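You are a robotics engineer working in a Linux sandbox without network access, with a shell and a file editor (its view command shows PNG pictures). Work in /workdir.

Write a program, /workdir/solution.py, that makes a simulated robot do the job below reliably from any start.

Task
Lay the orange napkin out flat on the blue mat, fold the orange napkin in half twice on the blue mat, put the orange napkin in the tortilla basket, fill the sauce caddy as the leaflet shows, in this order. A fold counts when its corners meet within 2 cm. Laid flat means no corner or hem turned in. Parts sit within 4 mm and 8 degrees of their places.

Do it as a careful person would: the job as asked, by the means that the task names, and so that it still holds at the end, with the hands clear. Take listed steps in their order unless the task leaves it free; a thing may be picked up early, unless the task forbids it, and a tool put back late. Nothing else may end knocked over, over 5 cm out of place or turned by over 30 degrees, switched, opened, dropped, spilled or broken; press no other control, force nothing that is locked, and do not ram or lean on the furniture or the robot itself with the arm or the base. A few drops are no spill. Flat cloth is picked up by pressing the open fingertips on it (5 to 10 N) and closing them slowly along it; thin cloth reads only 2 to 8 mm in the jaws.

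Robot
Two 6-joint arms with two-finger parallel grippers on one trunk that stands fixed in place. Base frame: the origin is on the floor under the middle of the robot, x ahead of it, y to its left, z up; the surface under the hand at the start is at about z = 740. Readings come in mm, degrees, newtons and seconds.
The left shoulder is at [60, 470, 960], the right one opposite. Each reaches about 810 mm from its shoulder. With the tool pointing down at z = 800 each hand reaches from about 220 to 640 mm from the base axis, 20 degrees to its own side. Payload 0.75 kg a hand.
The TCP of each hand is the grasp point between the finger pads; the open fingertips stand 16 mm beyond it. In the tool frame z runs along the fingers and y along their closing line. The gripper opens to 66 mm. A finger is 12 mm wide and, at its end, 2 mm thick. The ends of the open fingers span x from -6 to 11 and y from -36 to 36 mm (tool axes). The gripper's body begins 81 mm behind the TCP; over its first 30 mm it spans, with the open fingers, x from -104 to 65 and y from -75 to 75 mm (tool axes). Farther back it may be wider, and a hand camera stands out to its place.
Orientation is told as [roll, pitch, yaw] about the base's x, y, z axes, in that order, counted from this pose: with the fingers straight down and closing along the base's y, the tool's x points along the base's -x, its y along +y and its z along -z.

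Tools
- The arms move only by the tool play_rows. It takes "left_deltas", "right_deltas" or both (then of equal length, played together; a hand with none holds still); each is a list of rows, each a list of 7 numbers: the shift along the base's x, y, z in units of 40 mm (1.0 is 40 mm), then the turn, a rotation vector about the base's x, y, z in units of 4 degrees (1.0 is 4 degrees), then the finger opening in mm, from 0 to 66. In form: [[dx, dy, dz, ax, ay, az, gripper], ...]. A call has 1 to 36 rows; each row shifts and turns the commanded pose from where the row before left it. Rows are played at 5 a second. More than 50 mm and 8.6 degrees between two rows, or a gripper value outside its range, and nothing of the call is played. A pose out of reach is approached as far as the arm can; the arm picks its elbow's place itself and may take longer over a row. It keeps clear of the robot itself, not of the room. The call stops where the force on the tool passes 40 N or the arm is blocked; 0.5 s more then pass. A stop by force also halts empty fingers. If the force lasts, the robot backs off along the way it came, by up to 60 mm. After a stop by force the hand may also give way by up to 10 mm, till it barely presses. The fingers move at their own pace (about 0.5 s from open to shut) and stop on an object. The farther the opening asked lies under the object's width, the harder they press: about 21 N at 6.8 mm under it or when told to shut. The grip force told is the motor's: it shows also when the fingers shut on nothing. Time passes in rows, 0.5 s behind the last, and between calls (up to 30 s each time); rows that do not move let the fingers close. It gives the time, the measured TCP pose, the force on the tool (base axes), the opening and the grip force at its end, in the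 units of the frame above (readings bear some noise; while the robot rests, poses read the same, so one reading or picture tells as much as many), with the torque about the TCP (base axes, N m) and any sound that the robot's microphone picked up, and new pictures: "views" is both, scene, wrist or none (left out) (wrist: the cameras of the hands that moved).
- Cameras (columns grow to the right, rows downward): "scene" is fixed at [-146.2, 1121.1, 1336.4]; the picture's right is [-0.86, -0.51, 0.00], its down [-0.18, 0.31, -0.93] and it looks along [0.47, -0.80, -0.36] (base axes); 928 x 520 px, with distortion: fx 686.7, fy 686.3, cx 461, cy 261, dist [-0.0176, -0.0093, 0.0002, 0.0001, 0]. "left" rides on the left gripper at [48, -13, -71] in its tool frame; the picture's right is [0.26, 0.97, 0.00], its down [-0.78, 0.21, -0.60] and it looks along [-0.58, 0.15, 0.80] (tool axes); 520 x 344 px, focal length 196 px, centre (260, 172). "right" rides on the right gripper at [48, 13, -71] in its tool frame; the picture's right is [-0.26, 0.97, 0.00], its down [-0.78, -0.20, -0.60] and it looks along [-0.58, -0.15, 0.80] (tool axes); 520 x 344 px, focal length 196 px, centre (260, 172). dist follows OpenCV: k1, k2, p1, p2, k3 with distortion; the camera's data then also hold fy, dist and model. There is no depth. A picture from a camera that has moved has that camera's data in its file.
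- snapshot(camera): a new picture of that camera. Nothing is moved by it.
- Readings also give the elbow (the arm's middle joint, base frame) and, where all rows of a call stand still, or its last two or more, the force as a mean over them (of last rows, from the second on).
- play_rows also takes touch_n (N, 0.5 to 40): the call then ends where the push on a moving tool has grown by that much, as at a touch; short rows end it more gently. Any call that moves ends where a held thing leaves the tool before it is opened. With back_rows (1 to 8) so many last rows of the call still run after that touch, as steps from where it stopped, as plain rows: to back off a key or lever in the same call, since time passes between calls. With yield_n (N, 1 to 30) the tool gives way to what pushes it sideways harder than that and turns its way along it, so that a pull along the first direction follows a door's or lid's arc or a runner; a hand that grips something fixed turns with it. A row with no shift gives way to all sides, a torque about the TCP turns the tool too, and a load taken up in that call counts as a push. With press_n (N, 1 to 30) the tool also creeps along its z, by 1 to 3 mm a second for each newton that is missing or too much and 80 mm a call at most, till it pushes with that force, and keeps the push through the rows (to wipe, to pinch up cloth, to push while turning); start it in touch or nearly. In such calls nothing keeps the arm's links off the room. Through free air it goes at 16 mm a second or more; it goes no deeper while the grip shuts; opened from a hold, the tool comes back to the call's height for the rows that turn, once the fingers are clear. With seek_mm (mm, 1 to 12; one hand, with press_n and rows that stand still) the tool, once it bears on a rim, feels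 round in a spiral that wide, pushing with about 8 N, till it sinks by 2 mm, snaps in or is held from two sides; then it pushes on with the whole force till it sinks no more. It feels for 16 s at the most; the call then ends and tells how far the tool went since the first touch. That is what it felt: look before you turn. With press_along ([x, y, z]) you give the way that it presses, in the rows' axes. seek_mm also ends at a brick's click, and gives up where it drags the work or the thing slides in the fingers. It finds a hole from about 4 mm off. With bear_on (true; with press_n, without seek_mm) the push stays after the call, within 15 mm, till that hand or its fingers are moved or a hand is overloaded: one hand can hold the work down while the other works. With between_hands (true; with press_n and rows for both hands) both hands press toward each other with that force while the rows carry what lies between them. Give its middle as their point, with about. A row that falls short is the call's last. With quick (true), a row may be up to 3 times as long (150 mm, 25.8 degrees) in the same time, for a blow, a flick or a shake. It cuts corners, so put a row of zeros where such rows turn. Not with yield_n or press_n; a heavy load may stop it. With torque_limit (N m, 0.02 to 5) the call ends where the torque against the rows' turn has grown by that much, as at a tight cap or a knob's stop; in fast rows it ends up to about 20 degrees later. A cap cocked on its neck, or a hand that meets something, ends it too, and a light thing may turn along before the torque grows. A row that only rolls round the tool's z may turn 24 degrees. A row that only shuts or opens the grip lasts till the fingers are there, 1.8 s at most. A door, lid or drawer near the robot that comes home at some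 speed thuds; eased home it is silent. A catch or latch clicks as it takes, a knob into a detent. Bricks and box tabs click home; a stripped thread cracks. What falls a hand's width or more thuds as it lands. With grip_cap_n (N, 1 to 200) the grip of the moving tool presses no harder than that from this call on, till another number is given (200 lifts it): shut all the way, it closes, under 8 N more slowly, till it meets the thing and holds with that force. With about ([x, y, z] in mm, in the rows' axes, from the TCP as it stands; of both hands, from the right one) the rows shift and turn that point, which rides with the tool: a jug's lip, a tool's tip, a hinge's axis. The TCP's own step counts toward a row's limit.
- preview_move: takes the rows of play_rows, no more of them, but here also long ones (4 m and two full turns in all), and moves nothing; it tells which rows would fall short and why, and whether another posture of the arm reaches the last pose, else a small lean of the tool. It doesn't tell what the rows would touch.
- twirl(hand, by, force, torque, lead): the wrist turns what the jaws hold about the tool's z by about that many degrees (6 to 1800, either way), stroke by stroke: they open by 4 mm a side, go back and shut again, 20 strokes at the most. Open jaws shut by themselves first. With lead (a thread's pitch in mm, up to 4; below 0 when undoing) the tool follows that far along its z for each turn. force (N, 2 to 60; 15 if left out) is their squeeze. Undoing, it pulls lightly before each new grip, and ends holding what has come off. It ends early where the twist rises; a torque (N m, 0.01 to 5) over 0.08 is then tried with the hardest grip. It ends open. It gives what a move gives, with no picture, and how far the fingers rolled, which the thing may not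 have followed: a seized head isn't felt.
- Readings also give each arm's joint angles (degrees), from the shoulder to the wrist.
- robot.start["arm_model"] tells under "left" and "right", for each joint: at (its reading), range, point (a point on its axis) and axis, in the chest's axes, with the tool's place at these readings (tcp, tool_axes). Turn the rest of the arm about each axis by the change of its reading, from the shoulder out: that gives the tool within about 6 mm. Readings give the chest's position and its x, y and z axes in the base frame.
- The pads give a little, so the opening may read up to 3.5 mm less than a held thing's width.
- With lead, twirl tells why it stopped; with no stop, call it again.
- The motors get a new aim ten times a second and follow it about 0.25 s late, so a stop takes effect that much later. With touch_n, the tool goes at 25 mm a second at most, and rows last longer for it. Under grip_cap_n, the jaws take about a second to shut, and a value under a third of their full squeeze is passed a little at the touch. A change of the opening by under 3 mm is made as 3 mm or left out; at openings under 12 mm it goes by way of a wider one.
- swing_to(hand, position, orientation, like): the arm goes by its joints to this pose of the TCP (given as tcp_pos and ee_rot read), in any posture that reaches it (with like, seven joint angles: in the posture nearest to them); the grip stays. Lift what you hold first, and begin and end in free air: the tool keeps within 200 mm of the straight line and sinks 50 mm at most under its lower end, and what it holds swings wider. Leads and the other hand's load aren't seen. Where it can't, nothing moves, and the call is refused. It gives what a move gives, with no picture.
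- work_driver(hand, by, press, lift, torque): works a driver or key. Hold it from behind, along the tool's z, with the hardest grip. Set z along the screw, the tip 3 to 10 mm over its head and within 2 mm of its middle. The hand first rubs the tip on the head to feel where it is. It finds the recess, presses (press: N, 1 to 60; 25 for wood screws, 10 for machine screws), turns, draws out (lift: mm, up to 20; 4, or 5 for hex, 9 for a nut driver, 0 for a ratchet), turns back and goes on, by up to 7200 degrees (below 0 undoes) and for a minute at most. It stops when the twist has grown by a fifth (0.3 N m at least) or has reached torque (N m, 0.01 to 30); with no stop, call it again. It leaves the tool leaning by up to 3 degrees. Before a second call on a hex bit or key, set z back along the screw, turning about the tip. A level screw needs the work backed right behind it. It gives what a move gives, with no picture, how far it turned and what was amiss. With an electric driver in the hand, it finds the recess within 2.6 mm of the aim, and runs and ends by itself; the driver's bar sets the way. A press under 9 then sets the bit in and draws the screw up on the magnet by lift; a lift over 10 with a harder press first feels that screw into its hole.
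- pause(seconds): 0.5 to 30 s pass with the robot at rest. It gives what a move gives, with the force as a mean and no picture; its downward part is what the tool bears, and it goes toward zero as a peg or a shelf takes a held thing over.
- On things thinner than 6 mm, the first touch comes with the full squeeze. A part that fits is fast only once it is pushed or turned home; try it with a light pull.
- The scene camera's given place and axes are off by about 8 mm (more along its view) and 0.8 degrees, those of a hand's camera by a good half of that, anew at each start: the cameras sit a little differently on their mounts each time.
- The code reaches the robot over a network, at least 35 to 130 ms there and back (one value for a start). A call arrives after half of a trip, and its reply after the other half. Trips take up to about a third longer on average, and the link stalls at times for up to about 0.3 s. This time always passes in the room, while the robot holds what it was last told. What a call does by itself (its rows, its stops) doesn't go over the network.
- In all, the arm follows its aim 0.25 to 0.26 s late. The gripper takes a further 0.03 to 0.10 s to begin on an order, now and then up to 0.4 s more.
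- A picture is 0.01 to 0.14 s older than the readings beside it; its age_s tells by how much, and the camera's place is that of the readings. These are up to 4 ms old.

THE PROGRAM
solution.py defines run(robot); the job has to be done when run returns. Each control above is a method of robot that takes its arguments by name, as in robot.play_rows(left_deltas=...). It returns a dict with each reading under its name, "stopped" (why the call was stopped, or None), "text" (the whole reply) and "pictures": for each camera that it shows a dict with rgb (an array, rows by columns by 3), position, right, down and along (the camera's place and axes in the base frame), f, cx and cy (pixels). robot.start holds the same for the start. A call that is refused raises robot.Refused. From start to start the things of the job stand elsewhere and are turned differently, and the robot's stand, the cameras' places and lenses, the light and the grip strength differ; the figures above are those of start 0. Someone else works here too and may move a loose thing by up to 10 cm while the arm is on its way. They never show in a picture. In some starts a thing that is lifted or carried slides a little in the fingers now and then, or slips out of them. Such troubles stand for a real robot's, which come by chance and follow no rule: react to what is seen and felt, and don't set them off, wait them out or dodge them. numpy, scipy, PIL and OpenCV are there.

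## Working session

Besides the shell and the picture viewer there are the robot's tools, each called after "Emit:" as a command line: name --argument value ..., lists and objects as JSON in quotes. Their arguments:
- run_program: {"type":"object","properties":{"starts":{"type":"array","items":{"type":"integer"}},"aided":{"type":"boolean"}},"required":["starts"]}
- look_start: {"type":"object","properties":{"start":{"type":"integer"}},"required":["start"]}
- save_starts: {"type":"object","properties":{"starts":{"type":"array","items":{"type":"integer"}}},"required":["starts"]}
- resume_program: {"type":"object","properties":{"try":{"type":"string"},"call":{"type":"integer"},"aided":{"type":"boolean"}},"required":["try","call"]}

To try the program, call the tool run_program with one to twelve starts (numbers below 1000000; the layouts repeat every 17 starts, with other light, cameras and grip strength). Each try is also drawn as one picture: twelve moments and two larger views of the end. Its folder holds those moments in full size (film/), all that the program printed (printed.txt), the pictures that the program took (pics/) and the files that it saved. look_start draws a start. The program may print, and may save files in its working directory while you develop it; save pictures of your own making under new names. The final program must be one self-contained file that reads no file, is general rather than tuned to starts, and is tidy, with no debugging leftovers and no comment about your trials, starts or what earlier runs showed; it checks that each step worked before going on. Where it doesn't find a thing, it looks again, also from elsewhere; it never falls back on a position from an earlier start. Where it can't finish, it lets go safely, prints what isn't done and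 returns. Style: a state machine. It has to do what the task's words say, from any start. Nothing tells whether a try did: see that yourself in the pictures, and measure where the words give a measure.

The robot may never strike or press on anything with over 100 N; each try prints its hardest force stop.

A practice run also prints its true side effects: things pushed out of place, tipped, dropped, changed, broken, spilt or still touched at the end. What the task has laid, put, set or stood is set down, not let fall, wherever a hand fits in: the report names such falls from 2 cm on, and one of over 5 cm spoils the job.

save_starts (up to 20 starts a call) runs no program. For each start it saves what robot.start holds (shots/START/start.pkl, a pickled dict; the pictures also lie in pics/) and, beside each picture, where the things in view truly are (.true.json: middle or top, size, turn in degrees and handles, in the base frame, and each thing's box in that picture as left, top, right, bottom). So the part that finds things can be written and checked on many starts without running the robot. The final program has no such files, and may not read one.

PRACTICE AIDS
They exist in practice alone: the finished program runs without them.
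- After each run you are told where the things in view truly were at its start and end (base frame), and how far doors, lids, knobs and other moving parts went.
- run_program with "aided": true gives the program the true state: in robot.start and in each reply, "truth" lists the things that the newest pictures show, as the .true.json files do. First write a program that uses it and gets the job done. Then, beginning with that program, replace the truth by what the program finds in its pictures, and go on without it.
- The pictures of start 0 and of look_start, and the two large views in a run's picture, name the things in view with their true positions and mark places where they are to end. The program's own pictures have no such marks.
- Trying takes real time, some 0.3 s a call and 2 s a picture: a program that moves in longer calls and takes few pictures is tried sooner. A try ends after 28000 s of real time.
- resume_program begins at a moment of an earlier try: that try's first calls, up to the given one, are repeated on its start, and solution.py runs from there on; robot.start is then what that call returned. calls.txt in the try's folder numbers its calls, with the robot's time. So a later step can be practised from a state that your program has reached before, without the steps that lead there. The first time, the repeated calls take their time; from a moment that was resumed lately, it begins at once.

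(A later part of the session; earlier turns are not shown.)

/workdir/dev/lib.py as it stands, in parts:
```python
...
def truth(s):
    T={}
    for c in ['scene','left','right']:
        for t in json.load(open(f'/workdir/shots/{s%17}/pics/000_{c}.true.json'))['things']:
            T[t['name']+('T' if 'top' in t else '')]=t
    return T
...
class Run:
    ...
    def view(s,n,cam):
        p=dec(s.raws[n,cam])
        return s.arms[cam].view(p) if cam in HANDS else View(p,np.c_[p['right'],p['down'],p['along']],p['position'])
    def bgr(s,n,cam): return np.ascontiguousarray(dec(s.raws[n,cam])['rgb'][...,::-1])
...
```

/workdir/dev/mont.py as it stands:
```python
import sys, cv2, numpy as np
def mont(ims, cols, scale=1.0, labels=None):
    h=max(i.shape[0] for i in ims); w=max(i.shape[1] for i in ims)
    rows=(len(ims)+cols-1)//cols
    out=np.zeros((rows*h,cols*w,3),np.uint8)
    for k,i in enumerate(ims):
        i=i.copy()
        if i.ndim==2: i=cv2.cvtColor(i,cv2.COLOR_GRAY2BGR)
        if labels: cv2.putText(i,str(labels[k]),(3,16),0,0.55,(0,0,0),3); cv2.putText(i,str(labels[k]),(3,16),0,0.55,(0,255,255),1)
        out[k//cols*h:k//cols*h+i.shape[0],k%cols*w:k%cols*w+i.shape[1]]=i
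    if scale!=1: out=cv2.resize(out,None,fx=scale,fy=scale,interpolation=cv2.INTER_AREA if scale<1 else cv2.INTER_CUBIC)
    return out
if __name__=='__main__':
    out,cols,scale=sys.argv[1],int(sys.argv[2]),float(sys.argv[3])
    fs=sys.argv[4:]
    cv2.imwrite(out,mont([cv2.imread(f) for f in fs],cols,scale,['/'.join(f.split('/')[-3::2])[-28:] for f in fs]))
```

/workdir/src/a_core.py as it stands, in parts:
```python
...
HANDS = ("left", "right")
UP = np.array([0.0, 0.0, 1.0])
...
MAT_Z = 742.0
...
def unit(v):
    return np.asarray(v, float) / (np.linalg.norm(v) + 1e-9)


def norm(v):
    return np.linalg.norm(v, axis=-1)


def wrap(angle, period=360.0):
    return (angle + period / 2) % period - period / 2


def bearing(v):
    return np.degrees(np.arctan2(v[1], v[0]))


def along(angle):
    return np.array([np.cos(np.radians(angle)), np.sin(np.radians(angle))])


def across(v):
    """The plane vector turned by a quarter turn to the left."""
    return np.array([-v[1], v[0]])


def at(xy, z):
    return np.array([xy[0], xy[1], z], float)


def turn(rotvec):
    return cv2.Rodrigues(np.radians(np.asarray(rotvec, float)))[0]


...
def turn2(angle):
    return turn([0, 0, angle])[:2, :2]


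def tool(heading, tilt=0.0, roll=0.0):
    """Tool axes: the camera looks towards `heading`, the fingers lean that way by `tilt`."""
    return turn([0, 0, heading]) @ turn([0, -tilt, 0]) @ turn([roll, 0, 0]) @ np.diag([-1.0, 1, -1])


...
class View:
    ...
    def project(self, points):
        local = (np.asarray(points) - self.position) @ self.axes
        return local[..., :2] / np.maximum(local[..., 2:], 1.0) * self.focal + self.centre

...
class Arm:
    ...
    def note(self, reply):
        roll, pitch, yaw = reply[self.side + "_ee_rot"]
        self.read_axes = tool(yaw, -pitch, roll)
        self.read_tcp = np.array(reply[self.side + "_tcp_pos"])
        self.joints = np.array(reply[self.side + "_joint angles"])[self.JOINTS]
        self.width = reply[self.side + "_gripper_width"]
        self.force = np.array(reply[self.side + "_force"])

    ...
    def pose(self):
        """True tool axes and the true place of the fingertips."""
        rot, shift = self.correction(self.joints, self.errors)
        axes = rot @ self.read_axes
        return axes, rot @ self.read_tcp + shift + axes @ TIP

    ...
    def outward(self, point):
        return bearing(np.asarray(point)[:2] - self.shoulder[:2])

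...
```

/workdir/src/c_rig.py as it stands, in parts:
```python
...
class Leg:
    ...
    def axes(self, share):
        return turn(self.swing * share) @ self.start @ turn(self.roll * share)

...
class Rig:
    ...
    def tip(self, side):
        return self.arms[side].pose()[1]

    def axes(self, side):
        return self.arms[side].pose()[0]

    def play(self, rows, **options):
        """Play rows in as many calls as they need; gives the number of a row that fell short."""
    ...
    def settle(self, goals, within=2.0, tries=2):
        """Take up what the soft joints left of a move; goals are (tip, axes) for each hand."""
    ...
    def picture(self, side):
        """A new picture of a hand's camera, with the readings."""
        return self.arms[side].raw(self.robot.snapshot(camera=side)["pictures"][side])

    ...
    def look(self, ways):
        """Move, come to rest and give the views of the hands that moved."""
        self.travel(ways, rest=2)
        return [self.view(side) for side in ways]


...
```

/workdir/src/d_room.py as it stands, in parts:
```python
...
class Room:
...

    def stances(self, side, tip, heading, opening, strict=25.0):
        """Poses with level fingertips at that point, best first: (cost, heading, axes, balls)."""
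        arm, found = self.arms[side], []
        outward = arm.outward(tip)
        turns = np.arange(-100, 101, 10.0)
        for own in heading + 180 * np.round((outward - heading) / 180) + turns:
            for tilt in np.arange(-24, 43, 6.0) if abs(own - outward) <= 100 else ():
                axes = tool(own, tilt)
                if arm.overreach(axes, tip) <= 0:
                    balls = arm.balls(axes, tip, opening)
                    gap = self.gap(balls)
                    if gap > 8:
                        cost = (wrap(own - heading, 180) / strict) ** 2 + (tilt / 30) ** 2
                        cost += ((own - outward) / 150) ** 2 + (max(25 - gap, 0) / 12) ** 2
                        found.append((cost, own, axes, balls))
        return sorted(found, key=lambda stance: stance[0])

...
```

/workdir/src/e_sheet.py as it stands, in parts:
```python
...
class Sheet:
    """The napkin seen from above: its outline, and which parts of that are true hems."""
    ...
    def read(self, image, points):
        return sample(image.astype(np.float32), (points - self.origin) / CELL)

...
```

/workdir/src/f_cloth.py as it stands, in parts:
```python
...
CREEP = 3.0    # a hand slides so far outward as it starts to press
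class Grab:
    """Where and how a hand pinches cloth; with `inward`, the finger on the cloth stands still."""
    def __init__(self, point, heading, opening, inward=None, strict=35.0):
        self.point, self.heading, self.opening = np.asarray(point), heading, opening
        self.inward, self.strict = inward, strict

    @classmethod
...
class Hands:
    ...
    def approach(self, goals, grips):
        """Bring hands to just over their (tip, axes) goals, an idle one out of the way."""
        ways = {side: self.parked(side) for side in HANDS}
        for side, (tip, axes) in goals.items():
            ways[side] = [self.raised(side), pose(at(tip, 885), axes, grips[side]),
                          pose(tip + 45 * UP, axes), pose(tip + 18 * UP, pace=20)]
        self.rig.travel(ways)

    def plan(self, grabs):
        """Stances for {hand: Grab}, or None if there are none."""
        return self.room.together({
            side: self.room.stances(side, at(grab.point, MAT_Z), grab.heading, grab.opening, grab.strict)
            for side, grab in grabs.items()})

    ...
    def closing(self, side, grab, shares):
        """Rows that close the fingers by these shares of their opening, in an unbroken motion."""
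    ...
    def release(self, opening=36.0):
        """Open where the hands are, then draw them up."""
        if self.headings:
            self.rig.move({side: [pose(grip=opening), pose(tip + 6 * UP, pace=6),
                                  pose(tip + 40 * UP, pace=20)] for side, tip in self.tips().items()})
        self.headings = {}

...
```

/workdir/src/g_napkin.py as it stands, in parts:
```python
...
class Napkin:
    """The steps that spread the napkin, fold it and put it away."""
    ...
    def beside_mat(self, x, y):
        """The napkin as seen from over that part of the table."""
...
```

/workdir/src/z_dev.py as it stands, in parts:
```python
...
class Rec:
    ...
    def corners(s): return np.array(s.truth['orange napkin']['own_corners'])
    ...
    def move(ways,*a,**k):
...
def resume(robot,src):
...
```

```bash
cd /workdir; cat dev/build.sh; cat dev/fake.py; cat > dev/x.py <<'E'
def shot(rig,sides,name):
    for s in sides: rig.picture(s)
    note(name,**{s[0]+'tip':rig.tip(s) for s in sides},**{s[0]+'w':rig.arms[s].width for s in sides})
def rolled(axes,inward,roll):
    "the finger outside the cloth goes lower"
    return turn(roll*at(-across(inward),0))@axes
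def xpinch(H,jobs,force=7,hold=7,steps=6,still=False,shots=True):
    "jobs: side -> (edge point, inward, opening, centre depth, roll)"
    rig=H.rig
    grabs={s:Grab(p+d*inw,bearing(inw)+90,w,inw if still else None,8) for s,(p,inw,w,d,r) in jobs.items()}
    st=H.plan(grabs)
    goals={s:(at(g.point-CREEP*along(rig.arms[s].outward(g.point)),MAT_Z),rolled(st[s][2],jobs[s][1],jobs[s][4])) for s,g in grabs.items()}
    H.approach(goals,{s:g.opening for s,g in grabs.items()})
    rig.move({s:pose(t+5*UP,a,pace=7) for s,(t,a) in goals.items()})
    shares=[1]*hold+list(np.linspace(1,0,steps+1)[1:])+[0,0]
    for _ in range(3):
        rig.play({s:H.closing(s,g,shares) for s,g in grabs.items()},press_n=force,press_along=[0,0,-1])
        widest=max(rig.arms[s].width/g.opening for s,g in grabs.items())
        if not rig.stopped or widest<0.2: break
        shares=list(np.arange(widest,0,-0.2))+[0,0,0]
    H.headings={s:st[s][1] for s in goals}
    note('pinch',**{s[0]+'err':rig.tip(s)-at(g.point,MAT_Z) for s,g in grabs.items()},**{s[0]+'roll':float(np.degrees(rig.axes(s)[:,2]@at(jobs[s][1],0))) for s in grabs},**{s[0]+'w':rig.arms[s].width for s in grabs})
    starts={s:rig.tip(s) for s in grabs}
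    rig.move({s:pose(rig.tip(s)+28*UP,pace=10) for s in grabs})
    if shots: shot(rig,list(grabs),'lifted')
    return st,starts,grabs
def nudge(H,jobs,force=2.5):
    "jobs: side -> (point, shift)"
    rig=H.rig
    grabs={s:Grab(p,bearing(d)+90,0,strict=60) for s,(p,d) in jobs.items()}
    st=H.plan(grabs)
    goals={s:(at(g.point,MAT_Z),st[s][2]) for s,g in grabs.items()}
    H.approach(goals,dict.fromkeys(jobs,0))
    rig.move({s:pose(t+7*UP,a,pace=7) for s,(t,a) in goals.items()})
    rig.play({s:[[0.004*(-1)**k,0,0,0,0,0,0] for k in range(5)] for s in jobs},press_n=force,press_along=[0,0,-1])
    T={s:rig.tip(s) for s in jobs}; note('pressed',**{s[0]:T[s] for s in T})
    for it in range(4):
        left={s:T[s][:2]+d-rig.tip(s)[:2] for s,(p,d) in jobs.items()}
        if max(norm(v) for v in left.values())<2: break
        rig.play({s:[[*(v/40/4),0,0,0,0,0]]*4 for s,v in left.items()},press_n=force,press_along=[0,0,-1])
        note('drag',**{s[0]:rig.tip(s)-T[s] for s in T})
    rig.move({s:[pose(rig.tip(s)+50*UP,pace=15)] for s in jobs}); note('nudged')
E
cat > dev/e7.py <<'E'
exec(open('/workdir/dev/x.py').read())
def run(robot):
    robot,rig,room=resume(robot,'005_start8'); N=Napkin(rig,room); H=N.hands
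    sh=look(N); NL,NR,FR,FL=flat=sh.corners
    inw=unit(NL+NR-FL-FR); lw=unit(FL-FR)
    st,starts,g=xpinch(H,{'left':(FL-12*lw,inw,32,9,4),'right':(FR+12*lw,inw,32,9,0)})
    rig.move({s:pose(starts[s]+2*UP,pace=7) for s in HANDS}); note('lowered')
    H.release(50); shot(rig,HANDS,'released')
    C=robot.corners(); c={'left':C[norm(C[:,:2]-FL).argmin(),:2],'right':C[norm(C[:,:2]-FR).argmin(),:2]}
    nudge(H,{'left':(c['left']+16*inw-10*lw,-14*inw),'right':(c['right']+16*inw+10*lw,-14*inw)}); shot(rig,HANDS,'ironed')
    sh=look(N); NL,NR,FR,FL=flat=sh.corners
    inw=unit(NL+NR-FL-FR); lw=unit(FL-FR); nw=unit(NL-NR)
    st,starts,g=xpinch(H,{'left':(FL-12*lw,inw,32,9,2),'right':(FR+12*lw,inw,32,9,2)})
    half=norm(FL-FR)/2-12; ways={}
    for s,a in rig.arms.items():
        goal=(NL+NR)/2+a.sign*half*nw-32*inw; p=starts[s][:2]
        ways[s]=[pose(at(p+u*(goal-p),MAT_Z+h),tool(st[s][1]),pace=15 if u==1 else 28) for u,h in((0.3,80),(0.55,95),(0.85,55),(1,26))]
    rig.move(ways); rig.settle({s:w[-1][:2] for s,w in ways.items()},tries=1); shot(rig,HANDS,'over')
    rig.move({s:[pose(grip=60),pose()] for s in HANDS}); shot(rig,HANDS,'open')
    rig.move({s:[pose(rig.tip(s)+50*UP,pace=15)] for s in HANDS}); shot(rig,HANDS,'up'); H.headings={}
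    look(N,'f1')
    nudge(H,{'left':(NL-35*inw-25*nw,10*inw),'right':(NR-35*inw+25*nw,10*inw)}); shot(rig,HANDS,'ironed')
    look(N,'f1j')
E
dev/build.sh dev/e7.py; python3 -c "import solution"
```

```text
#!/bin/bash
# build.sh [experiment file] : dev build;  build.sh final : clean build
cd /workdir
if [ "$1" == final ]; then cat src/[a-y]_*.py > solution.py; else cat src/[a-y]_*.py src/z_dev.py $1 > solution.py; fi
python3 -m py_compile solution.py && wc -l solution.py
"a kinematic stand-in that only checks that the code runs"
exec(open('/workdir/dev/lib.py').read())
exec(open('/workdir/src/z_dev.py').read())
from scipy.spatial.transform import Rotation as Rot
class Fake:
    class Refused(Exception): pass
    def __init__(s,st):
        s.start=st; s.r={k:v for k,v in st.items() if k!='pictures'}; s.a={h:Arm(h,st) for h in HANDS}; s.t=0; s.pics=st['pictures']
    def play_rows(s,**k):
        n=0
        for h in HANDS:
            if h+'_deltas' not in k: continue
            a=s.a[h]; R,p,q=a.read_axes,a.read_tcp,a.joints; rows=k[h+'_deltas']; assert 1<=len(rows)<=36 and n in(0,len(rows)); n=len(rows)
            for row in rows:
                f=3 if k.get('quick') else 1
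                assert norm(row[:3])*40<=50*f and norm(row[3:6])*4<=8.6*f and 0<=row[6]<=66,row
                p=p+40*np.array(row[:3]); R=turn(4*np.array(row[3:6]))@R; q=a.solve(R,p,q)
                if norm(a.forward(q)[1]-p)>3 or (q<a.limits[:,0]).any() or (q>a.limits[:,1]).any(): print('   unreachable',h,p,q)
            J=np.zeros(7); J[Arm.JOINTS]=q
            s.r.update({h+'_tcp_pos':p,h+'_ee_rot':Rot.from_matrix(R@np.diag([-1.,1,-1])).as_euler('xyz',degrees=True),h+'_joint angles':J,h+'_gripper_width':max(row[6],1.5)}); a.note(s.r)
        s.t+=n*.2+.5; return dict(s.r,t=round(s.t,1),stopped=None,text='',pictures={})
    def snapshot(s,camera): return dict(pictures={camera:dict(s.pics[camera],rgb=s.pics[camera]['rgb'][::20,::20])},text='')
def fake(run):
    r=Run(run); os.makedirs('/workdir/tmp/x_start0',exist_ok=True); os.chdir('/workdir/tmp/x_start0')
    robot=Rec(Fake(start_of(r.num%17))); rig=Rig(robot); room=Room(rig.arms,r.mat); watch(robot,rig,room)
    for k,t in truth(r.num).items():
        if 'bottle' in k or 'shaker' in k: room.posts[k]=(*t['centre'][:2],18,t['foot_top_z'][1])
    return r,robot,rig,room
1357 solution.py
```

Emit:
resume_program --try "005_start8" --call 39 --aided true

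```text
start 8: the program crashed; ended at 108 s after 0 calls; force stops 0; side effects: none; picture: runs/019_start8/film.png
truly, at the start (base frame, mm): orange napkin middle [626.0, 364.0, 756.0], its own corners [[557.0, 454.0, 742.0], [585.0, 319.0, 742.0], [622.0, 336.0, 773.0], [665.0, 454.0, 741.0]], 30% lying open; blue mat top [435.0, -25.0, 742.0], turned -90.0 degrees; tortilla basket top [368.0, 312.0, 745.0], turned -91.0 degrees; sauce caddy middle [560.0, -482.0, 770.0], turned -28.0 degrees; red sauce bottle middle [383.0, -451.0, 801.0], turned -119.0 degrees; green sauce bottle middle [457.0, -310.0, 801.0], turned 29.0 degrees; yellow sauce bottle middle [313.0, -526.0, 801.0], turned 104.0 degrees; salt shaker middle [339.0, -305.0, 774.0], turned -1.0 degrees; pepper shaker middle [377.0, -372.0, 774.0], turned -42.0 degrees; chili shaker middle [278.0, -416.0, 774.0], turned 71.0 degrees; tortilla basket middle [368.0, 312.0, 757.0], turned -91.0 degrees
truly, at the end (base frame, mm): orange napkin middle [431.0, -9.0, 744.0], its own corners [[574.0, 139.0, 750.0], [285.0, 137.0, 743.0], [291.0, -138.0, 754.0], [573.0, -157.0, 743.0]], 95% lying open; blue mat top [435.0, -25.0, 742.0], turned -90.0 degrees; tortilla basket top [368.0, 312.0, 745.0], turned -91.0 degrees; sauce caddy middle [560.0, -482.0, 770.0], turned -28.0 degrees; red sauce bottle middle [383.0, -451.0, 801.0], turned -119.0 degrees; green sauce bottle middle [457.0, -310.0, 801.0], turned 29.0 degrees; yellow sauce bottle middle [313.0, -526.0, 801.0], turned 104.0 degrees; salt shaker middle [339.0, -305.0, 774.0], turned -1.0 degrees; pepper shaker middle [377.0, -372.0, 774.0], turned -42.0 degrees; chili shaker middle [278.0, -416.0, 774.0], turned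 71.0 degrees; tortilla basket middle [368.0, 312.0, 757.0], turned -91.0 degrees
Traceback (most recent call last):
  File "solution.py", line 1338, in run
    sh=look(N); NL,NR,FR,FL=flat=sh.corners
       ^^^^
NameError: name 'look' is not defined
```

```bash
cd /workdir; sed -n '/^def begin/,/^def run/p' dev/e6.py | grep -v '^def run' >> src/z_dev.py; sed -i '/^def begin/,/^def run/{/^def run/!d}' dev/e6.py; head -3 dev/e6.py; dev/build.sh dev/e7.py
```

```text
def run(robot):
    global OPT
    robot,rig,room=begin(robot); v=robot.num; N=Napkin(rig,room)
1368 solution.py
```

Emit:
resume_program --try "005_start8" --call 39 --aided true

```text
start 8: the program ran to its end; ended at 175 s after 57 calls; force stops 0; side effects: none; picture: runs/020_start8/film.png
truly, at the start (base frame, mm): orange napkin middle [626.0, 364.0, 756.0], its own corners [[557.0, 454.0, 742.0], [585.0, 319.0, 742.0], [622.0, 336.0, 773.0], [665.0, 454.0, 741.0]], 30% lying open; blue mat top [435.0, -25.0, 742.0], turned -90.0 degrees; tortilla basket top [368.0, 312.0, 745.0], turned -91.0 degrees; sauce caddy middle [560.0, -482.0, 770.0], turned -28.0 degrees; red sauce bottle middle [383.0, -451.0, 801.0], turned -119.0 degrees; green sauce bottle middle [457.0, -310.0, 801.0], turned 29.0 degrees; yellow sauce bottle middle [313.0, -526.0, 801.0], turned 104.0 degrees; salt shaker middle [339.0, -305.0, 774.0], turned -1.0 degrees; pepper shaker middle [377.0, -372.0, 774.0], turned -42.0 degrees; chili shaker middle [278.0, -416.0, 774.0], turned 71.0 degrees; tortilla basket middle [368.0, 312.0, 757.0], turned -91.0 degrees
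truly, at the end (base frame, mm): orange napkin middle [369.0, -12.0, 745.0], its own corners [[290.0, 136.0, 743.0], [309.0, 136.0, 743.0], [316.0, -159.0, 747.0], [301.0, -147.0, 751.0]], 53% lying open; blue mat top [435.0, -25.0, 742.0], turned -90.0 degrees; tortilla basket top [368.0, 312.0, 745.0], turned -91.0 degrees; sauce caddy middle [560.0, -482.0, 770.0], turned -28.0 degrees; red sauce bottle middle [383.0, -451.0, 801.0], turned -119.0 degrees; green sauce bottle middle [457.0, -310.0, 801.0], turned 29.0 degrees; yellow sauce bottle middle [313.0, -526.0, 801.0], turned 104.0 degrees; salt shaker middle [339.0, -305.0, 774.0], turned -1.0 degrees; pepper shaker middle [377.0, -372.0, 774.0], turned -42.0 degrees; chili shaker middle [278.0, -416.0, 774.0], turned 71.0 degrees; tortilla basket middle [368.0, 312.0, 757.0], turned -91.0 degrees
```

```bash
cd /workdir; grep -E "^==|miss|stopped|!!" runs/020_start8/dev.txt | cut -c1-300
```

```text
== cal {'mat': [434.4, -23.0, -0.1]} C[[574,139,750],[285,137,743],[291,-138,754],[573,-157,743]] P[275,283,289,296,396,412] o0.95
   miss {'l': [5.7, 1.0, -3.3], 'r': [1.9, -1.6, -4.7]}
== look {'area': 94.5, 'sides': [285.2, 290.5, 292.9, 291.1], 'blunt': [1.4, 9.1, 4.9, 1.2], 'hem': [1.0, 0.8, 1.0, 1.0, 0.9, 0.8, 1.0, 1.0], 'flat': True, 'placed': True} C[[574,139,750],[285,137,743],[291,-138,754],[573,-157,743]] P[275,283,289,296,396,412] o0.95
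   miss {'l': [-6.4, -0.1, -1.2], 'r': [-4.6, 0.3, -5.4]}
   miss {'r': [0.8, 0.3, 4.0]}
== pinch {'lerr': [2.0, -1.3, 5.0], 'rerr': [6.3, 0.9, 3.3], 'lroll': 1.0, 'rroll': -1.7, 'lw': 1.3, 'rw': 0.0} C[[574,136,754],[291,140,743],[294,-145,753],[582,-155,742]] P[283,285,288,291,397,414] o0.97
   miss {'l': [-4.4, 5.0, -22.2], 'r': [-7.1, -5.3, -23.5]}
== lifted {'ltip': [567.4, 133.4, 752.8], 'rtip': [570.7, -143.6, 749.7], 'lw': 1.3, 'rw': 0.0} C[[570,140,759],[291,140,743],[294,-145,753],[580,-156,743]] P[279,285,286,296,397,414] o0.96
   miss {'l': [1.9, 0.1, 7.1], 'r': [3.5, 1.9, 6.3]}
== lowered {} C[[576,136,763],[292,140,743],[294,-145,753],[580,-156,743]] P[284,285,286,292,398,413] o0.97
   miss {'l': [-1.0, 0.7, -8.0], 'r': [-2.7, -1.7, -8.9]}
== released {'ltip': [572.7, 129.2, 788.0], 'rtip': [578.7, -138.1, 784.6], 'lw': 49.7, 'rw': 50.0} C[[582,135,752],[292,140,743],[294,-145,753],[580,-156,743]] P[285,286,290,291,402,413] o0.97
   miss {'l': [4.0, -1.5, 9.6], 'r': [3.5, 1.7, 9.5]}
== pressed {'l': [565.5, 125.1, 746.6], 'r': [562.3, -146.3, 744.6]} C[[583,136,751],[292,140,743],[294,-145,753],[580,-156,743]] P[285,286,291,292,403,413] o0.97
== drag {'l': [8.2, -5.6, 0.3], 'r': [8.7, 5.7, -0.1]} C[[591,129,750],[297,141,743],[293,-152,750],[588,-150,743]] P[279,293,294,295,410,412] o0.96
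== drag {'l': [9.3, -5.7, 0.5], 'r': [9.7, 5.6, 0.2]} C[[591,129,750],[298,141,743],[293,-152,750],[588,-150,743]] P[279,293,293,295,410,411] o0.96
== drag {'l': [17.4, 6.7, -0.8], 'r': [12.4, 3.0, 0.1]} C[[595,129,743],[298,141,743],[294,-152,749],[590,-151,743]] P[280,293,296,297,412,413] o0.96
== drag {'l': [17.6, 6.7, -0.9], 'r': [14.4, 1.5, -0.1]} C[[595,129,743],[298,141,743],[296,-153,749],[592,-153,743]] P[282,294,296,297,411,416] o0.97
   miss {'l': [-1.7, 0.3, -16.0], 'r': [5.8, -14.6, -16.4]}
== nudged {} C[[591,133,747],[298,141,743],[297,-153,750],[591,-157,743]] P[290,293,294,294,410,418] o0.97
== ironed {'ltip': [581.4, 132.0, 779.6], 'rtip': [582.5, -159.4, 778.1], 'lw': 0.0, 'rw': 0.0} C[[591,133,747],[298,141,743],[297,-153,750],[591,-157,743]] P[290,293,294,294,410,418] o0.97
   miss {'l': [8.5, -7.7, 11.8], 'r': [6.9, 5.7, 14.4]}
== look {'area': 97.9, 'sides': [296.8, 299.3, 291.4, 298.4], 'blunt': [0.6, 4.0, 2.2, 2.6], 'hem': [1.0, 1.0, 1.0, 1.0, 1.0, 1.0, 1.0, 1.0], 'flat': True, 'placed': True} C[[591,133,747],[298,141,743],[297,-153,750],[591,-157,743]] P[290,293,294,294,410,418] o0.97
   miss {'l': [-6.8, -1.0, -0.3], 'r': [-3.5, -1.1, -1.8]}
== pinch {'lerr': [1.7, 1.0, 5.6], 'rerr': [3.1, 1.7, 4.1], 'lroll': -2.4, 'rroll': -3.3, 'lw': 1.3, 'rw': 1.4} C[[591,132,754],[309,137,743],[315,-159,749],[589,-146,742]] P[274,278,282,296,398,401] o0.97
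   miss {'l': [-7.0, 4.9, -25.2], 'r': [-7.2, -4.6, -22.1]}
== lifted {'ltip': [582.6, 131.1, 750.4], 'rtip': [581.4, -145.0, 752.0], 'lw': 1.3, 'rw': 1.4} C[[585,137,757],[309,136,743],[316,-159,750],[582,-151,748]] P[266,276,288,295,396,400] o0.96
   miss {'l': [8.8, -0.6, 15.9], 'r': [6.5, -1.4, 10.2]}
   miss {'r': [-0.1, 2.1, 4.8]}
== over {'ltip': [331.9, 128.0, 770.9], 'rtip': [327.1, -136.3, 772.8], 'lw': 1.3, 'rw': 1.4} C[[335,129,780],[309,136,743],[316,-159,750],[328,-143,770]] P[20,27,272,280,289,295] o0.46
== open {'ltip': [331.2, 128.2, 770.1], 'rtip': [326.1, -136.6, 771.6], 'lw': 59.7, 'rw': 60.0} C[[305,137,743],[309,136,743],[316,-159,750],[317,-146,753]] P[4,13,282,283,295,296] o0.48
   miss {'l': [-0.8, 0.6, -4.4]}
== up {'ltip': [330.4, 128.8, 815.6], 'rtip': [325.3, -135.4, 819.1], 'lw': 59.7, 'rw': 60.0} C[[305,137,743],[309,136,743],[316,-159,750],[317,-146,753]] P[4,13,282,283,295,296] o0.48
   miss {'l': [5.6, -8.2, 1.5], 'r': [6.2, 4.6, -0.5]}
== f1 {'area': 48.5, 'sides': [299.0, 145.0, 297.0, 145.0], 'blunt': [2.7, 10.6, 1.2, 4.0], 'hem': [1.0, 1.0, 1.0, 1.0, 0.6, 1.0, 0.6, 1.0], 'flat': False, 'placed': True} C[[305,137,743],[309,136,743],[316,-159,750],[317,-146,753]] P[4,13,282,283,295,296] o0.48
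== pressed {'l': [333.9, 119.3, 745.1], 'r': [330.4, -129.7, 744.5]} C[[305,136,743],[309,136,743],[318,-158,752],[318,-144,754]] P[4,14,280,280,294,294] o0.48
== drag {'l': [0.2, -0.5, -0.0], 'r': [-2.3, -1.1, -0.0]} C[[305,136,743],[308,136,743],[316,-159,749],[315,-146,754]] P[3,13,282,282,295,295] o0.49
== drag {'l': [-5.7, 0.3, -0.2], 'r': [-6.2, -1.7, 0.2]} C[[300,136,743],[308,136,743],[316,-159,748],[311,-146,754]] P[8,14,282,282,295,295] o0.5
== drag {'l': [-10.6, 0.7, -0.2], 'r': [-10.2, -0.5, 0.1]} C[[294,135,743],[308,136,742],[316,-159,748],[307,-145,754]] P[14,17,280,281,295,295] o0.51
   miss {'l': [-10.5, 3.1, -8.7], 'r': [-10.9, -0.6, -6.8]}
== nudged {} C[[290,136,743],[309,136,743],[316,-159,747],[301,-147,751]] P[19,19,283,283,295,296] o0.53
== ironed {'ltip': [312.7, 123.1, 786.1], 'rtip': [309.4, -130.9, 787.9], 'lw': 0.0, 'rw': 0.0} C[[290,136,743],[309,136,743],[316,-159,747],[301,-147,751]] P[19,19,283,283,295,296] o0.53
   miss {'l': [4.5, -9.5, 3.9], 'r': [3.1, 6.8, -2.2]}
== f1j {'area': 51.9, 'sides': [299.0, 159.0, 297.0, 155.0], 'blunt': [1.6, 11.1, 5.1, 1.3], 'hem': [1.0, 1.0, 1.0, 1.0, 0.0, 0.0, 1.0, 1.0], 'flat': False, 'placed': False} C[[290,136,743],[309,136,743],[316,-159,747],[301,-147,751]] P[19,19,283,283,295,296] o0.53
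```

```bash
cd /workdir; cat > dev/shots.py <<'E'
exec(open('/workdir/dev/lib.py').read())
r=Run(sys.argv[1]); names=sys.argv[2].split(','); I=[];Lb=[]
for n,k in r.marks:
    if k['name'] in names:
        for x in r.raws:
            if n-1<=x[0]<=n and x[1] in HANDS:
                v=r.view(*x); ax,tip=r.poses[x[0]][x[1]]; c=v.project(tip).astype(int); im=r.bgr(*x)
                a=int(np.clip(c[0]-110,0,300)); b=int(np.clip(c[1]-90,0,174))
                I.append(cv2.resize(im[b:b+170,a:a+220],None,fx=1.6,fy=1.6,interpolation=cv2.INTER_CUBIC)); Lb.append(f'{x[0]} {x[1][0]} {k["name"]}')
cv2.imwrite('/workdir/tmp/a.png',mont(I,4,1,Lb))
E
python3 dev/shots.py 020_start8 lifted,released,over,open
```

```text
(no output)
```

View /workdir/tmp/a.png

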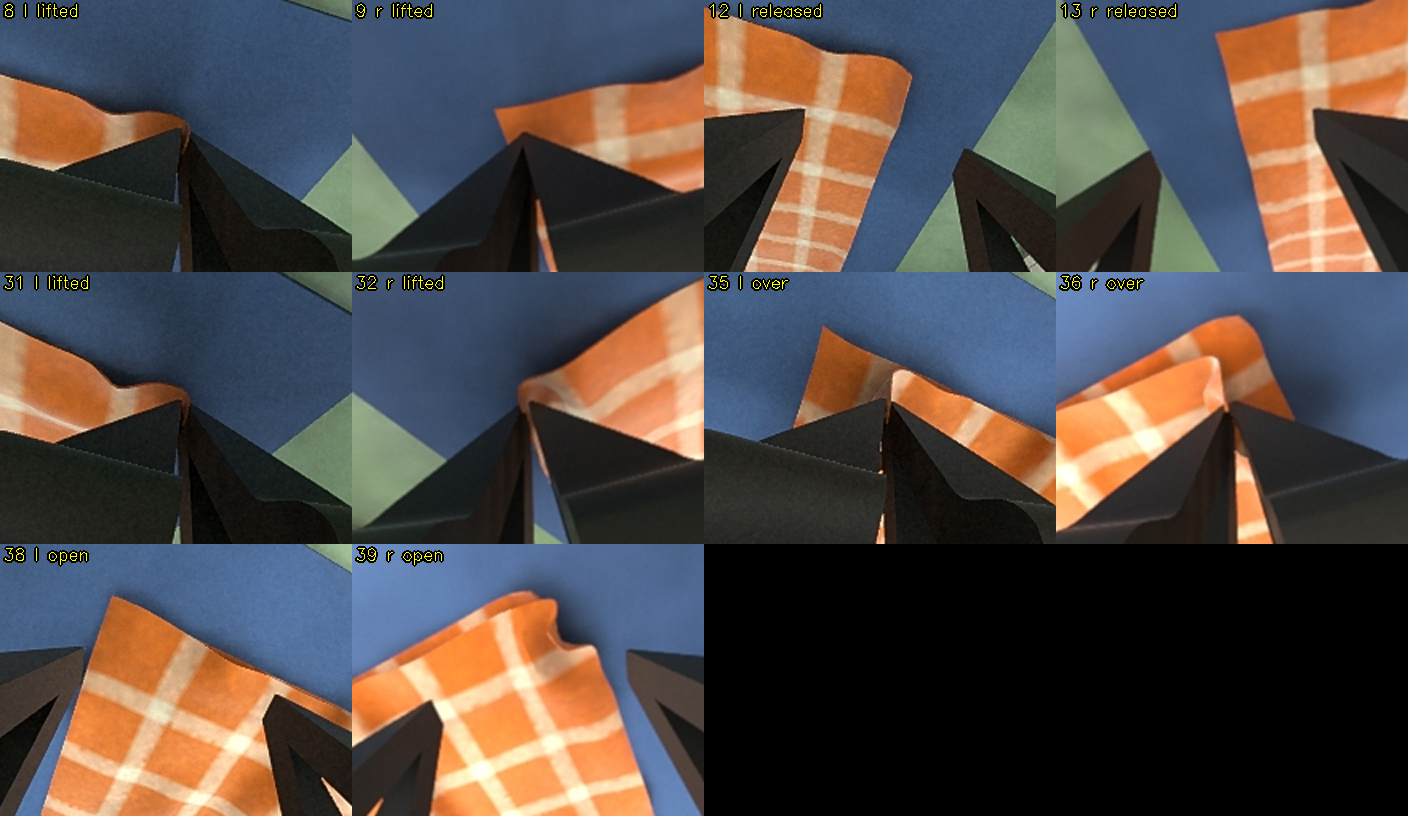

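```bash
cd /workdir; python3 - <<'E'
exec(open('/workdir/dev/lib.py').read())
r=Run('020_start8')
for n,name,k,q in r.L:
    if name=='play_rows' and ('press_n' in k) and n in (6,29,30,5,15,45):
        for m in (n-2,n-1,n,n+1):
            print(m,[ (h[0],np.degrees(r.poses[m][h][0][:2,2]).round(1),r.poses[m][h][1].round(1),np.round(r.replies[m].get(h+'_force',[0]))) for h in HANDS])
        print()
print([(n,k['name']) for n,k in r.marks])
E
sed -n '38,42p;78,84p' runs/020_start8/calls.txt | cut -c1-120
```

```text
4 [('l', array([ -1.5, -13.7]), array([560.9, 131.3, 758.8]), array([-1., -0.,  1.])), ('r', array([-0.3, 12.3]), array([ 564.5, -140.5,  754.6]), array([-7., -3.,  0.]))]
5 [('l', array([ -1.8, -13.3]), array([566.4, 131.2, 746.5]), array([-11.,   6.,   3.])), ('r', array([ 0.3, 12. ]), array([ 569.9, -140.5,  751. ]), array([-7., -4.,  2.]))]
6 [('l', array([ -1.1, -14. ]), array([571.9, 128.4, 747. ]), array([-8.,  4.,  7.])), ('r', array([ 1.8, 12.7]), array([ 577.9, -138.3,  745.3]), array([-4., -2.,  8.]))]
7 [('l', array([ -1.2, -13.8]), array([567.4, 133.4, 752.8]), array([10., -6., -3.])), ('r', array([-0.4, 11.2]), array([ 570.7, -143.6,  749.7]), array([-1.,  0., -1.]))]

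27 [('l', array([  2. , -23.1]), array([578.6, 125.9, 759.7]), array([ 2., -1.,  1.])), ('r', array([ 2.6, 22.7]), array([ 579.4, -144.8,  758.2]), array([1., 0., 1.]))]
28 [('l', array([  1.5, -22.9]), array([585.4, 127.8, 747.6]), array([-10.,   5.,   4.])), ('r', array([ 2.2, 22.7]), array([ 581. , -143.7,  745.9]), array([-8., -4.,  2.]))]
29 [('l', array([  2. , -23.3]), array([589.6, 126.2, 747.6]), array([-9.,  4.,  9.])), ('r', array([ 3.7, 23.9]), array([ 588.5, -140.4,  746.1]), array([-1.,  0.,  9.]))]
30 [('l', array([  0.5, -22.2]), array([582.6, 131.1, 750.4]), array([-1.,  1., -2.])), ('r', array([ 2.1, 22.6]), array([ 581.4, -145. ,  752. ]), array([ 8.,  3., -2.]))]

[(0, 'cal'), (3, 'look'), (6, 'pinch'), (9, 'lifted'), (10, 'lowered'), (13, 'released'), (16, 'pressed'), (17, 'drag'), (18, 'drag'), (19, 'drag'), (20, 'drag'), (21, 'nudged'), (23, 'ironed'), (26, 'look'), (29, 'pinch'), (32, 'lifted'), (36, 'over'), (39, 'open'), (42, 'up'), (45, 'f1'), (48, 'pressed'), (49, 'drag'), (50, 'drag'), (51, 'drag'), (52, 'nudged'), (54, 'ironed'), (57, 'f1j')]
38 105.2 s play_rows
39 108.3 s play_rows
40 109.9 s play_rows
41 110.0 s snapshot
42 110.0 s snapshot
78 157.6 s snapshot
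79 159.0 s play_rows
80 159.0 s snapshot
81 159.1 s snapshot
82 161.5 s play_rows
83 161.5 s snapshot
84 161.6 s snapshot
```

```bash
cd /workdir; python3 - <<'E'
import re
p='src/d_room.py'; s=open(p).read()
s=s.replace('def stances(self, side, tip, heading, opening, strict=25.0):','def stances(self, side, tip, heading, opening, strict=25.0, cant=np.eye(3)):')
s=s.replace('                axes = tool(own, tilt)\n','                axes = cant @ tool(own, tilt)\n')
open(p,'w').write(s)
p='src/f_cloth.py'; s=open(p).read()
s=s.replace("        self.inward, self.strict = inward, strict\n","        self.inward, self.strict, self.cant = inward, strict, np.eye(3)\n")
s=s.replace("grab.opening, grab.strict)","grab.opening, grab.strict,\n                                    grab.cant)")
open(p,'w').write(s)
p='dev/x.py'; s=open(p).read()
s=s.replace("    st=H.plan(grabs)\n    goals={s:(at(g.point-CREEP*along(rig.arms[s].outward(g.point)),MAT_Z),rolled(st[s][2],jobs[s][1],jobs[s][4]))","    for s,g in grabs.items(): g.cant=rolled(np.eye(3),jobs[s][1],jobs[s][4])\n    st=H.plan(grabs)\n    goals={s:(at(g.point-CREEP*along(rig.arms[s].outward(g.point)),MAT_Z),st[s][2])")
s=s.replace("rig.tip(s)+28*UP,pace=10)","rig.tip(s)+38*UP,pace=13)")
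open(p,'w').write(s)
E
cat > dev/e8.py <<'E'
exec(open('/workdir/dev/x.py').read())
def run(robot):
    robot,rig,room=resume(robot,'005_start8'); N=Napkin(rig,room); H=N.hands; v=robot.run-21
    off=(50,72,30)[v]; off3=(50,72,30)[v]
    sh=Sheet([rig.view(s) for s in HANDS],room.mat); NL,NR,FR,FL=sh.corners; note('half',c=sh.corners)
    inw=unit(NL+FL-NR-FR); P=NR+off*unit(FR-NR)
    st,starts,g=xpinch(H,{'right':(P,inw,44,15,7)})
    s='right'; p=starts[s][:2]; goal=NL+off*unit(FL-NL)-35*inw
    way=[pose(at(p+u*(goal-p),MAT_Z+h),tool(st[s][1]),pace=15 if u==1 else 28) for u,h in((0.3,75),(0.55,90),(0.85,55),(1,28))]
    rig.move({s:way}); rig.settle({s:way[-1][:2]},tries=1); shot(rig,HANDS,'over')
    rig.move({s:[pose(grip=60),pose()]}); shot(rig,HANDS,'open')
    rig.move({s:[pose(rig.tip(s)+50*UP,pace=15)]}); note('up'); H.headings={}
    sh=look(N,'f2'); NL,NR,FR,FL=sh.corners
    inw=unit(NR+FR-NL-FL); P=NL+off3*unit(FL-NL); s='left'
    st,starts,g=xpinch(H,{s:(P,inw,50,17,9)})
    B=robot.truth['tortilla basket']; B=np.array([*B['centre'][:2],B['yaw']]); mid=sh.corners.mean(0)
    swing=wrap(B[2]-bearing(inw),90); back=turn2(swing)@inw; end=B[:2]+turn2(swing)@(P-mid)+22*back; p=starts[s][:2]
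    way=[pose(at(q,MAT_Z+h),tool(st[s][1]+u*swing),pace=pc) for q,h,u,pc in((p,60,0,20),(end+140*back,85,1,25),(end+50*back,75,1,25),(end,26,1,15))]
    rig.move({s:way[:3]}); shot(rig,HANDS,'mid')
    rig.move({s:way[3:]}); rig.settle({s:way[-1][:2]},tries=1); shot(rig,[s],'over')
    rig.move({s:[pose(grip=46),pose()]}); shot(rig,[s],'open')
    rig.move({s:[pose(rig.tip(s)+50*UP,pace=15)]}); H.headings={}
    N.beside_mat(*B[:2]); note('end')
E
dev/build.sh dev/e8.py
```

```text
1369 solution.py
```

Emit:
resume_program --try "020_start8" --call 84 --aided true

```text
start 8: the program ran to its end; ended at 209 s after 34 calls; force stops 0; side effects: none; picture: runs/021_start8/film.png
truly, at the start (base frame, mm): orange napkin middle [626.0, 364.0, 756.0], its own corners [[557.0, 454.0, 742.0], [585.0, 319.0, 742.0], [622.0, 336.0, 773.0], [665.0, 454.0, 741.0]], 30% lying open; blue mat top [435.0, -25.0, 742.0], turned -90.0 degrees; tortilla basket top [368.0, 312.0, 745.0], turned -91.0 degrees; sauce caddy middle [560.0, -482.0, 770.0], turned -28.0 degrees; red sauce bottle middle [383.0, -451.0, 801.0], turned -119.0 degrees; green sauce bottle middle [457.0, -310.0, 801.0], turned 29.0 degrees; yellow sauce bottle middle [313.0, -526.0, 801.0], turned 104.0 degrees; salt shaker middle [339.0, -305.0, 774.0], turned -1.0 degrees; pepper shaker middle [377.0, -372.0, 774.0], turned -42.0 degrees; chili shaker middle [278.0, -416.0, 774.0], turned 71.0 degrees; tortilla basket middle [368.0, 312.0, 757.0], turned -91.0 degrees
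truly, at the end (base frame, mm): orange napkin middle [360.0, 286.0, 758.0], its own corners [[311.0, 391.0, 746.0], [318.0, 184.0, 747.0], [315.0, 380.0, 756.0], [320.0, 380.0, 748.0]], 24% lying open; blue mat top [435.0, -25.0, 742.0], turned -90.0 degrees; tortilla basket top [368.0, 312.0, 745.0], turned -91.0 degrees; sauce caddy middle [560.0, -482.0, 770.0], turned -28.0 degrees; red sauce bottle middle [383.0, -451.0, 801.0], turned -119.0 degrees; green sauce bottle middle [457.0, -310.0, 801.0], turned 29.0 degrees; salt shaker middle [339.0, -305.0, 774.0], turned -1.0 degrees; pepper shaker middle [377.0, -372.0, 774.0], turned -42.0 degrees; tortilla basket middle [368.0, 312.0, 757.0], turned -91.0 degrees
```

```bash
cd /workdir; grep -E "^==|miss|stopped|!!" runs/021_start8/dev.txt | cut -c1-300;  python3 dev/shots.py 021_start8 lifted,over,open,mid,f2,end
```

```text
== cal {'mat': [434.4, -23.0, -0.1]} C[[305,137,743],[309,136,743],[316,-159,750],[317,-146,753]] P[4,13,282,283,295,296] o0.48
== half {'c': [[303.9, 141.5], [303.3, -157.5], [448.9, -157.5], [448.9, 139.5]]} C[[305,137,743],[309,136,743],[316,-159,750],[317,-146,753]] P[4,13,282,283,295,296] o0.48
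   miss {'l': [3.0, 2.6, 11.9], 'r': [-0.8, -0.3, 8.3]}
== pinch {'rerr': [6.0, -4.1, 4.8], 'rroll': 7.5, 'rw': 1.9} C[[305,135,743],[309,136,743],[325,-158,752],[323,-146,756]] P[4,12,282,282,294,294] o0.48
   miss {'r': [-6.3, -5.1, -11.5]}
== lifted {'rtip': [353.1, -151.7, 773.3], 'rw': 1.8} C[[304,130,743],[309,132,743],[316,-154,781],[315,-142,778]] P[5,12,272,274,284,286] o0.47
   miss {'r': [0.8, -0.3, -6.5]}
   miss {'r': [-0.7, -0.8, -7.8]}
== over {'ltip': [342.3, 333.7, 1021.5], 'rtip': [353.2, 105.0, 762.2], 'lw': 65.7, 'rw': 1.8} C[[304,131,743],[309,132,743],[321,116,760],[317,118,750]] P[4,5,16,18,20,23] o0.25
== open {'ltip': [342.3, 333.8, 1021.5], 'rtip': [354.0, 104.3, 762.3], 'lw': 65.7, 'rw': 60.2} C[[304,131,743],[309,132,743],[321,118,754],[316,120,746]] P[5,5,14,16,18,21] o0.25
== up {} C[[304,131,743],[309,132,743],[320,118,753],[316,120,746]] P[4,5,14,16,18,21] o0.25
   miss {'l': [1.7, -0.5, -4.0], 'r': [4.7, 6.5, 18.4]}
== f2 {'area': 25.6, 'sides': [151.0, 152.3, 151.0, 149.9], 'blunt': [5.4, 5.1, 6.2, 4.5], 'hem': [0.9, 1.0, 1.0, 0.0, 0.4, 1.0, 0.3, 0.6], 'flat': False, 'placed': False} C[[304,131,743],[309,132,743],[320,118,753],[316,120,746]] P[4,5,14,16,18,21] o0.25
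   miss {'r': [1.0, -0.9, 5.5]}
== pinch {'lerr': [-0.0, 1.6, 5.7], 'lroll': 9.1, 'lw': 2.0} C[[312,132,744],[309,132,743],[321,131,757],[324,122,745]] P[3,9,9,12,16,18] o0.24
   miss {'l': [-5.1, 6.5, -13.4]}
== lifted {'ltip': [345.0, 127.9, 772.3], 'lw': 2.0} C[[310,143,747],[309,132,743],[314,133,782],[316,130,767]] P[4,5,7,11,11,14] o0.24
   miss {'l': [5.6, -4.1, 6.0]}
== mid {'ltip': [348.8, 312.5, 823.0], 'rtip': [340.8, -332.5, 1015.6], 'lw': 2.0, 'rw': 66.0} C[[315,335,805],[292,156,743],[319,318,833],[322,320,818]] P[4,17,17,164,167,180] o0.22
== over {'ltip': [343.7, 366.8, 767.7], 'lw': 2.0} C[[312,390,747],[318,184,747],[315,376,777],[318,376,762]] P[3,14,15,192,192,206] o0.24
== open {'ltip': [342.8, 367.3, 766.8], 'lw': 46.5} C[[311,391,746],[318,184,747],[315,380,756],[320,380,748]] P[5,12,14,196,196,207] o0.24
   miss {'l': [6.0, -3.7, 4.2]}
== end {} C[[311,391,746],[318,184,747],[315,380,756],[320,380,748]] P[5,12,14,196,196,207] o0.24
```

View /workdir/tmp/a.png

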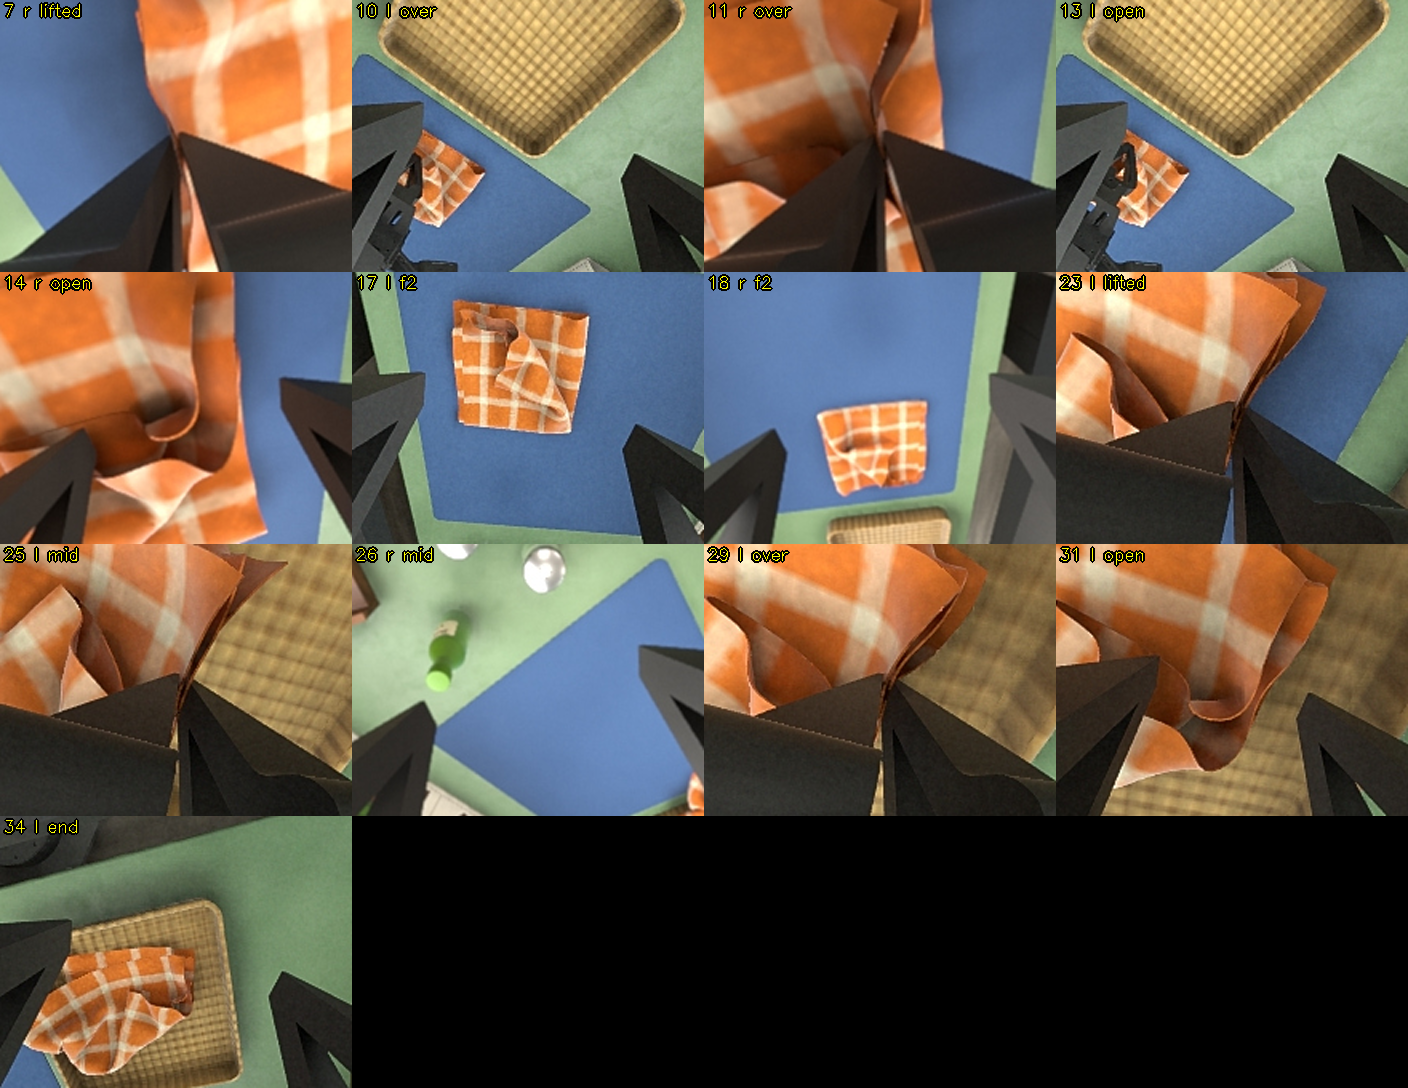

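```bash
cd /workdir; python3 - <<'E'
exec(open('/workdir/dev/lib.py').read())
r=Run('021_start8')
for n,name,k,q in r.L:
    if name=='play_rows' and n in (5,9): print(n,q['text'][:900].replace('\n',' | '),'\n',[x for x in q]); print(np.array(k['right_deltas'])[:,:6].round(3)[-3:])
E
```

```text
5 t: 173.9 | left_tcp_pos: [349.6, 330.3, 1039.5] | left_ee_rot: [2.7, -4.6, -68.6] | left_force: [2.8, -1.7, 0.2] | left_ft_torque: [-0.01, 0.02, -0.05] | left_gripper_width: 65.7 | left_finger_force: 0.1 | left_joint angles: [25.0, -10.4, 0.0, 105.6, 1.2, 79.6, -43.6] | left_elbow: [64.0, 468.2, 1266.0] | right_tcp_pos: [362.9, -147.2, 761.7] | right_ee_rot: [7.5, -2.4, 2.9] | right_force: [0.9, -1.3, 7.8] | right_ft_torque: [-0.03, 0.08, 0.02] | right_gripper_width: 1.9 | right_finger_force: 33.1 | right_joint angles: [45.0, 33.2, 0.0, 103.7, 6.7, 36.5, 36.8] | right_elbow: [211.1, -319.0, 1178.9] | right joints allow a turn about the tool's z of: [140.0, -210.0] | chest position: [-0.1, -0.1, 959.9] | chest axes: [[1.0, 0.0, 0.0], [0.0, 1.0, -0.0001], [0.0, 0.0001, 1.0]] 
 ['stopped', 'text', 't', 'left_tcp_pos', 'left_ee_rot', 'left_force', 'left_ft_torque', 'left_gripper_width', 'left_finger_force', 'left_joint angles', 'left_elbow', 'right_tcp_pos', 'right_ee_rot', 'right_force', 'right_ft_torque', 'right_gripper_width', 'right_finger_force', 'right_joint angles', 'right_elbow', "right joints allow a turn about the tool's z of", 'chest position', 'chest axes', 'truth', 'pictures']
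[[ 0.  0.  0.  0.  0.  0.]
 [-0.  0.  0.  0.  0.  0.]
 [ 0.  0.  0.  0.  0.  0.]]
9 t: 179.5 | left_tcp_pos: [349.3, 330.7, 1039.4] | left_ee_rot: [2.7, -4.5, -68.5] | left_force: [2.4, -1.5, 0.4] | left_ft_torque: [-0.01, 0.03, -0.04] | left_gripper_width: 65.7 | left_finger_force: 0.0 | left_joint angles: [25.0, -10.4, 0.0, 105.7, 1.2, 79.6, -43.6] | left_elbow: [64.0, 468.2, 1266.0] | right_tcp_pos: [353.9, 104.5, 777.9] | right_ee_rot: [14.3, -9.1, 1.8] | right_force: [1.7, 5.2, -2.3] | right_ft_torque: [-0.01, -0.01, 0.03] | right_gripper_width: 1.8 | right_finger_force: 33.0 | right_joint angles: [63.2, 63.8, 0.0, 39.7, -1.1, 59.6, 60.7] | right_elbow: [193.0, -206.0, 1039.1] | right joints allow a turn about the tool's z of: [110.0, -230.0] | chest position: [-0.1, -0.1, 959.9] | chest axes: [[1.0, 0.0, 0.0], [0.0, 1.0, 0.0], [0.0, 0.0, 1.0]] 
 ['stopped', 'text', 't', 'left_tcp_pos', 'left_ee_rot', 'left_force', 'left_ft_torque', 'left_gripper_width', 'left_finger_force', 'left_joint angles', 'left_elbow', 'right_tcp_pos', 'right_ee_rot', 'right_force', 'right_ft_torque', 'right_gripper_width', 'right_finger_force', 'right_joint angles', 'right_elbow', "right joints allow a turn about the tool's z of", 'chest position', 'chest axes', 'truth', 'pictures']
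[[ 0.1  0.   0.4  0.3 -0.   0. ]
 [ 0.  -0.   0.1  0.1  0.1 -0. ]]
```

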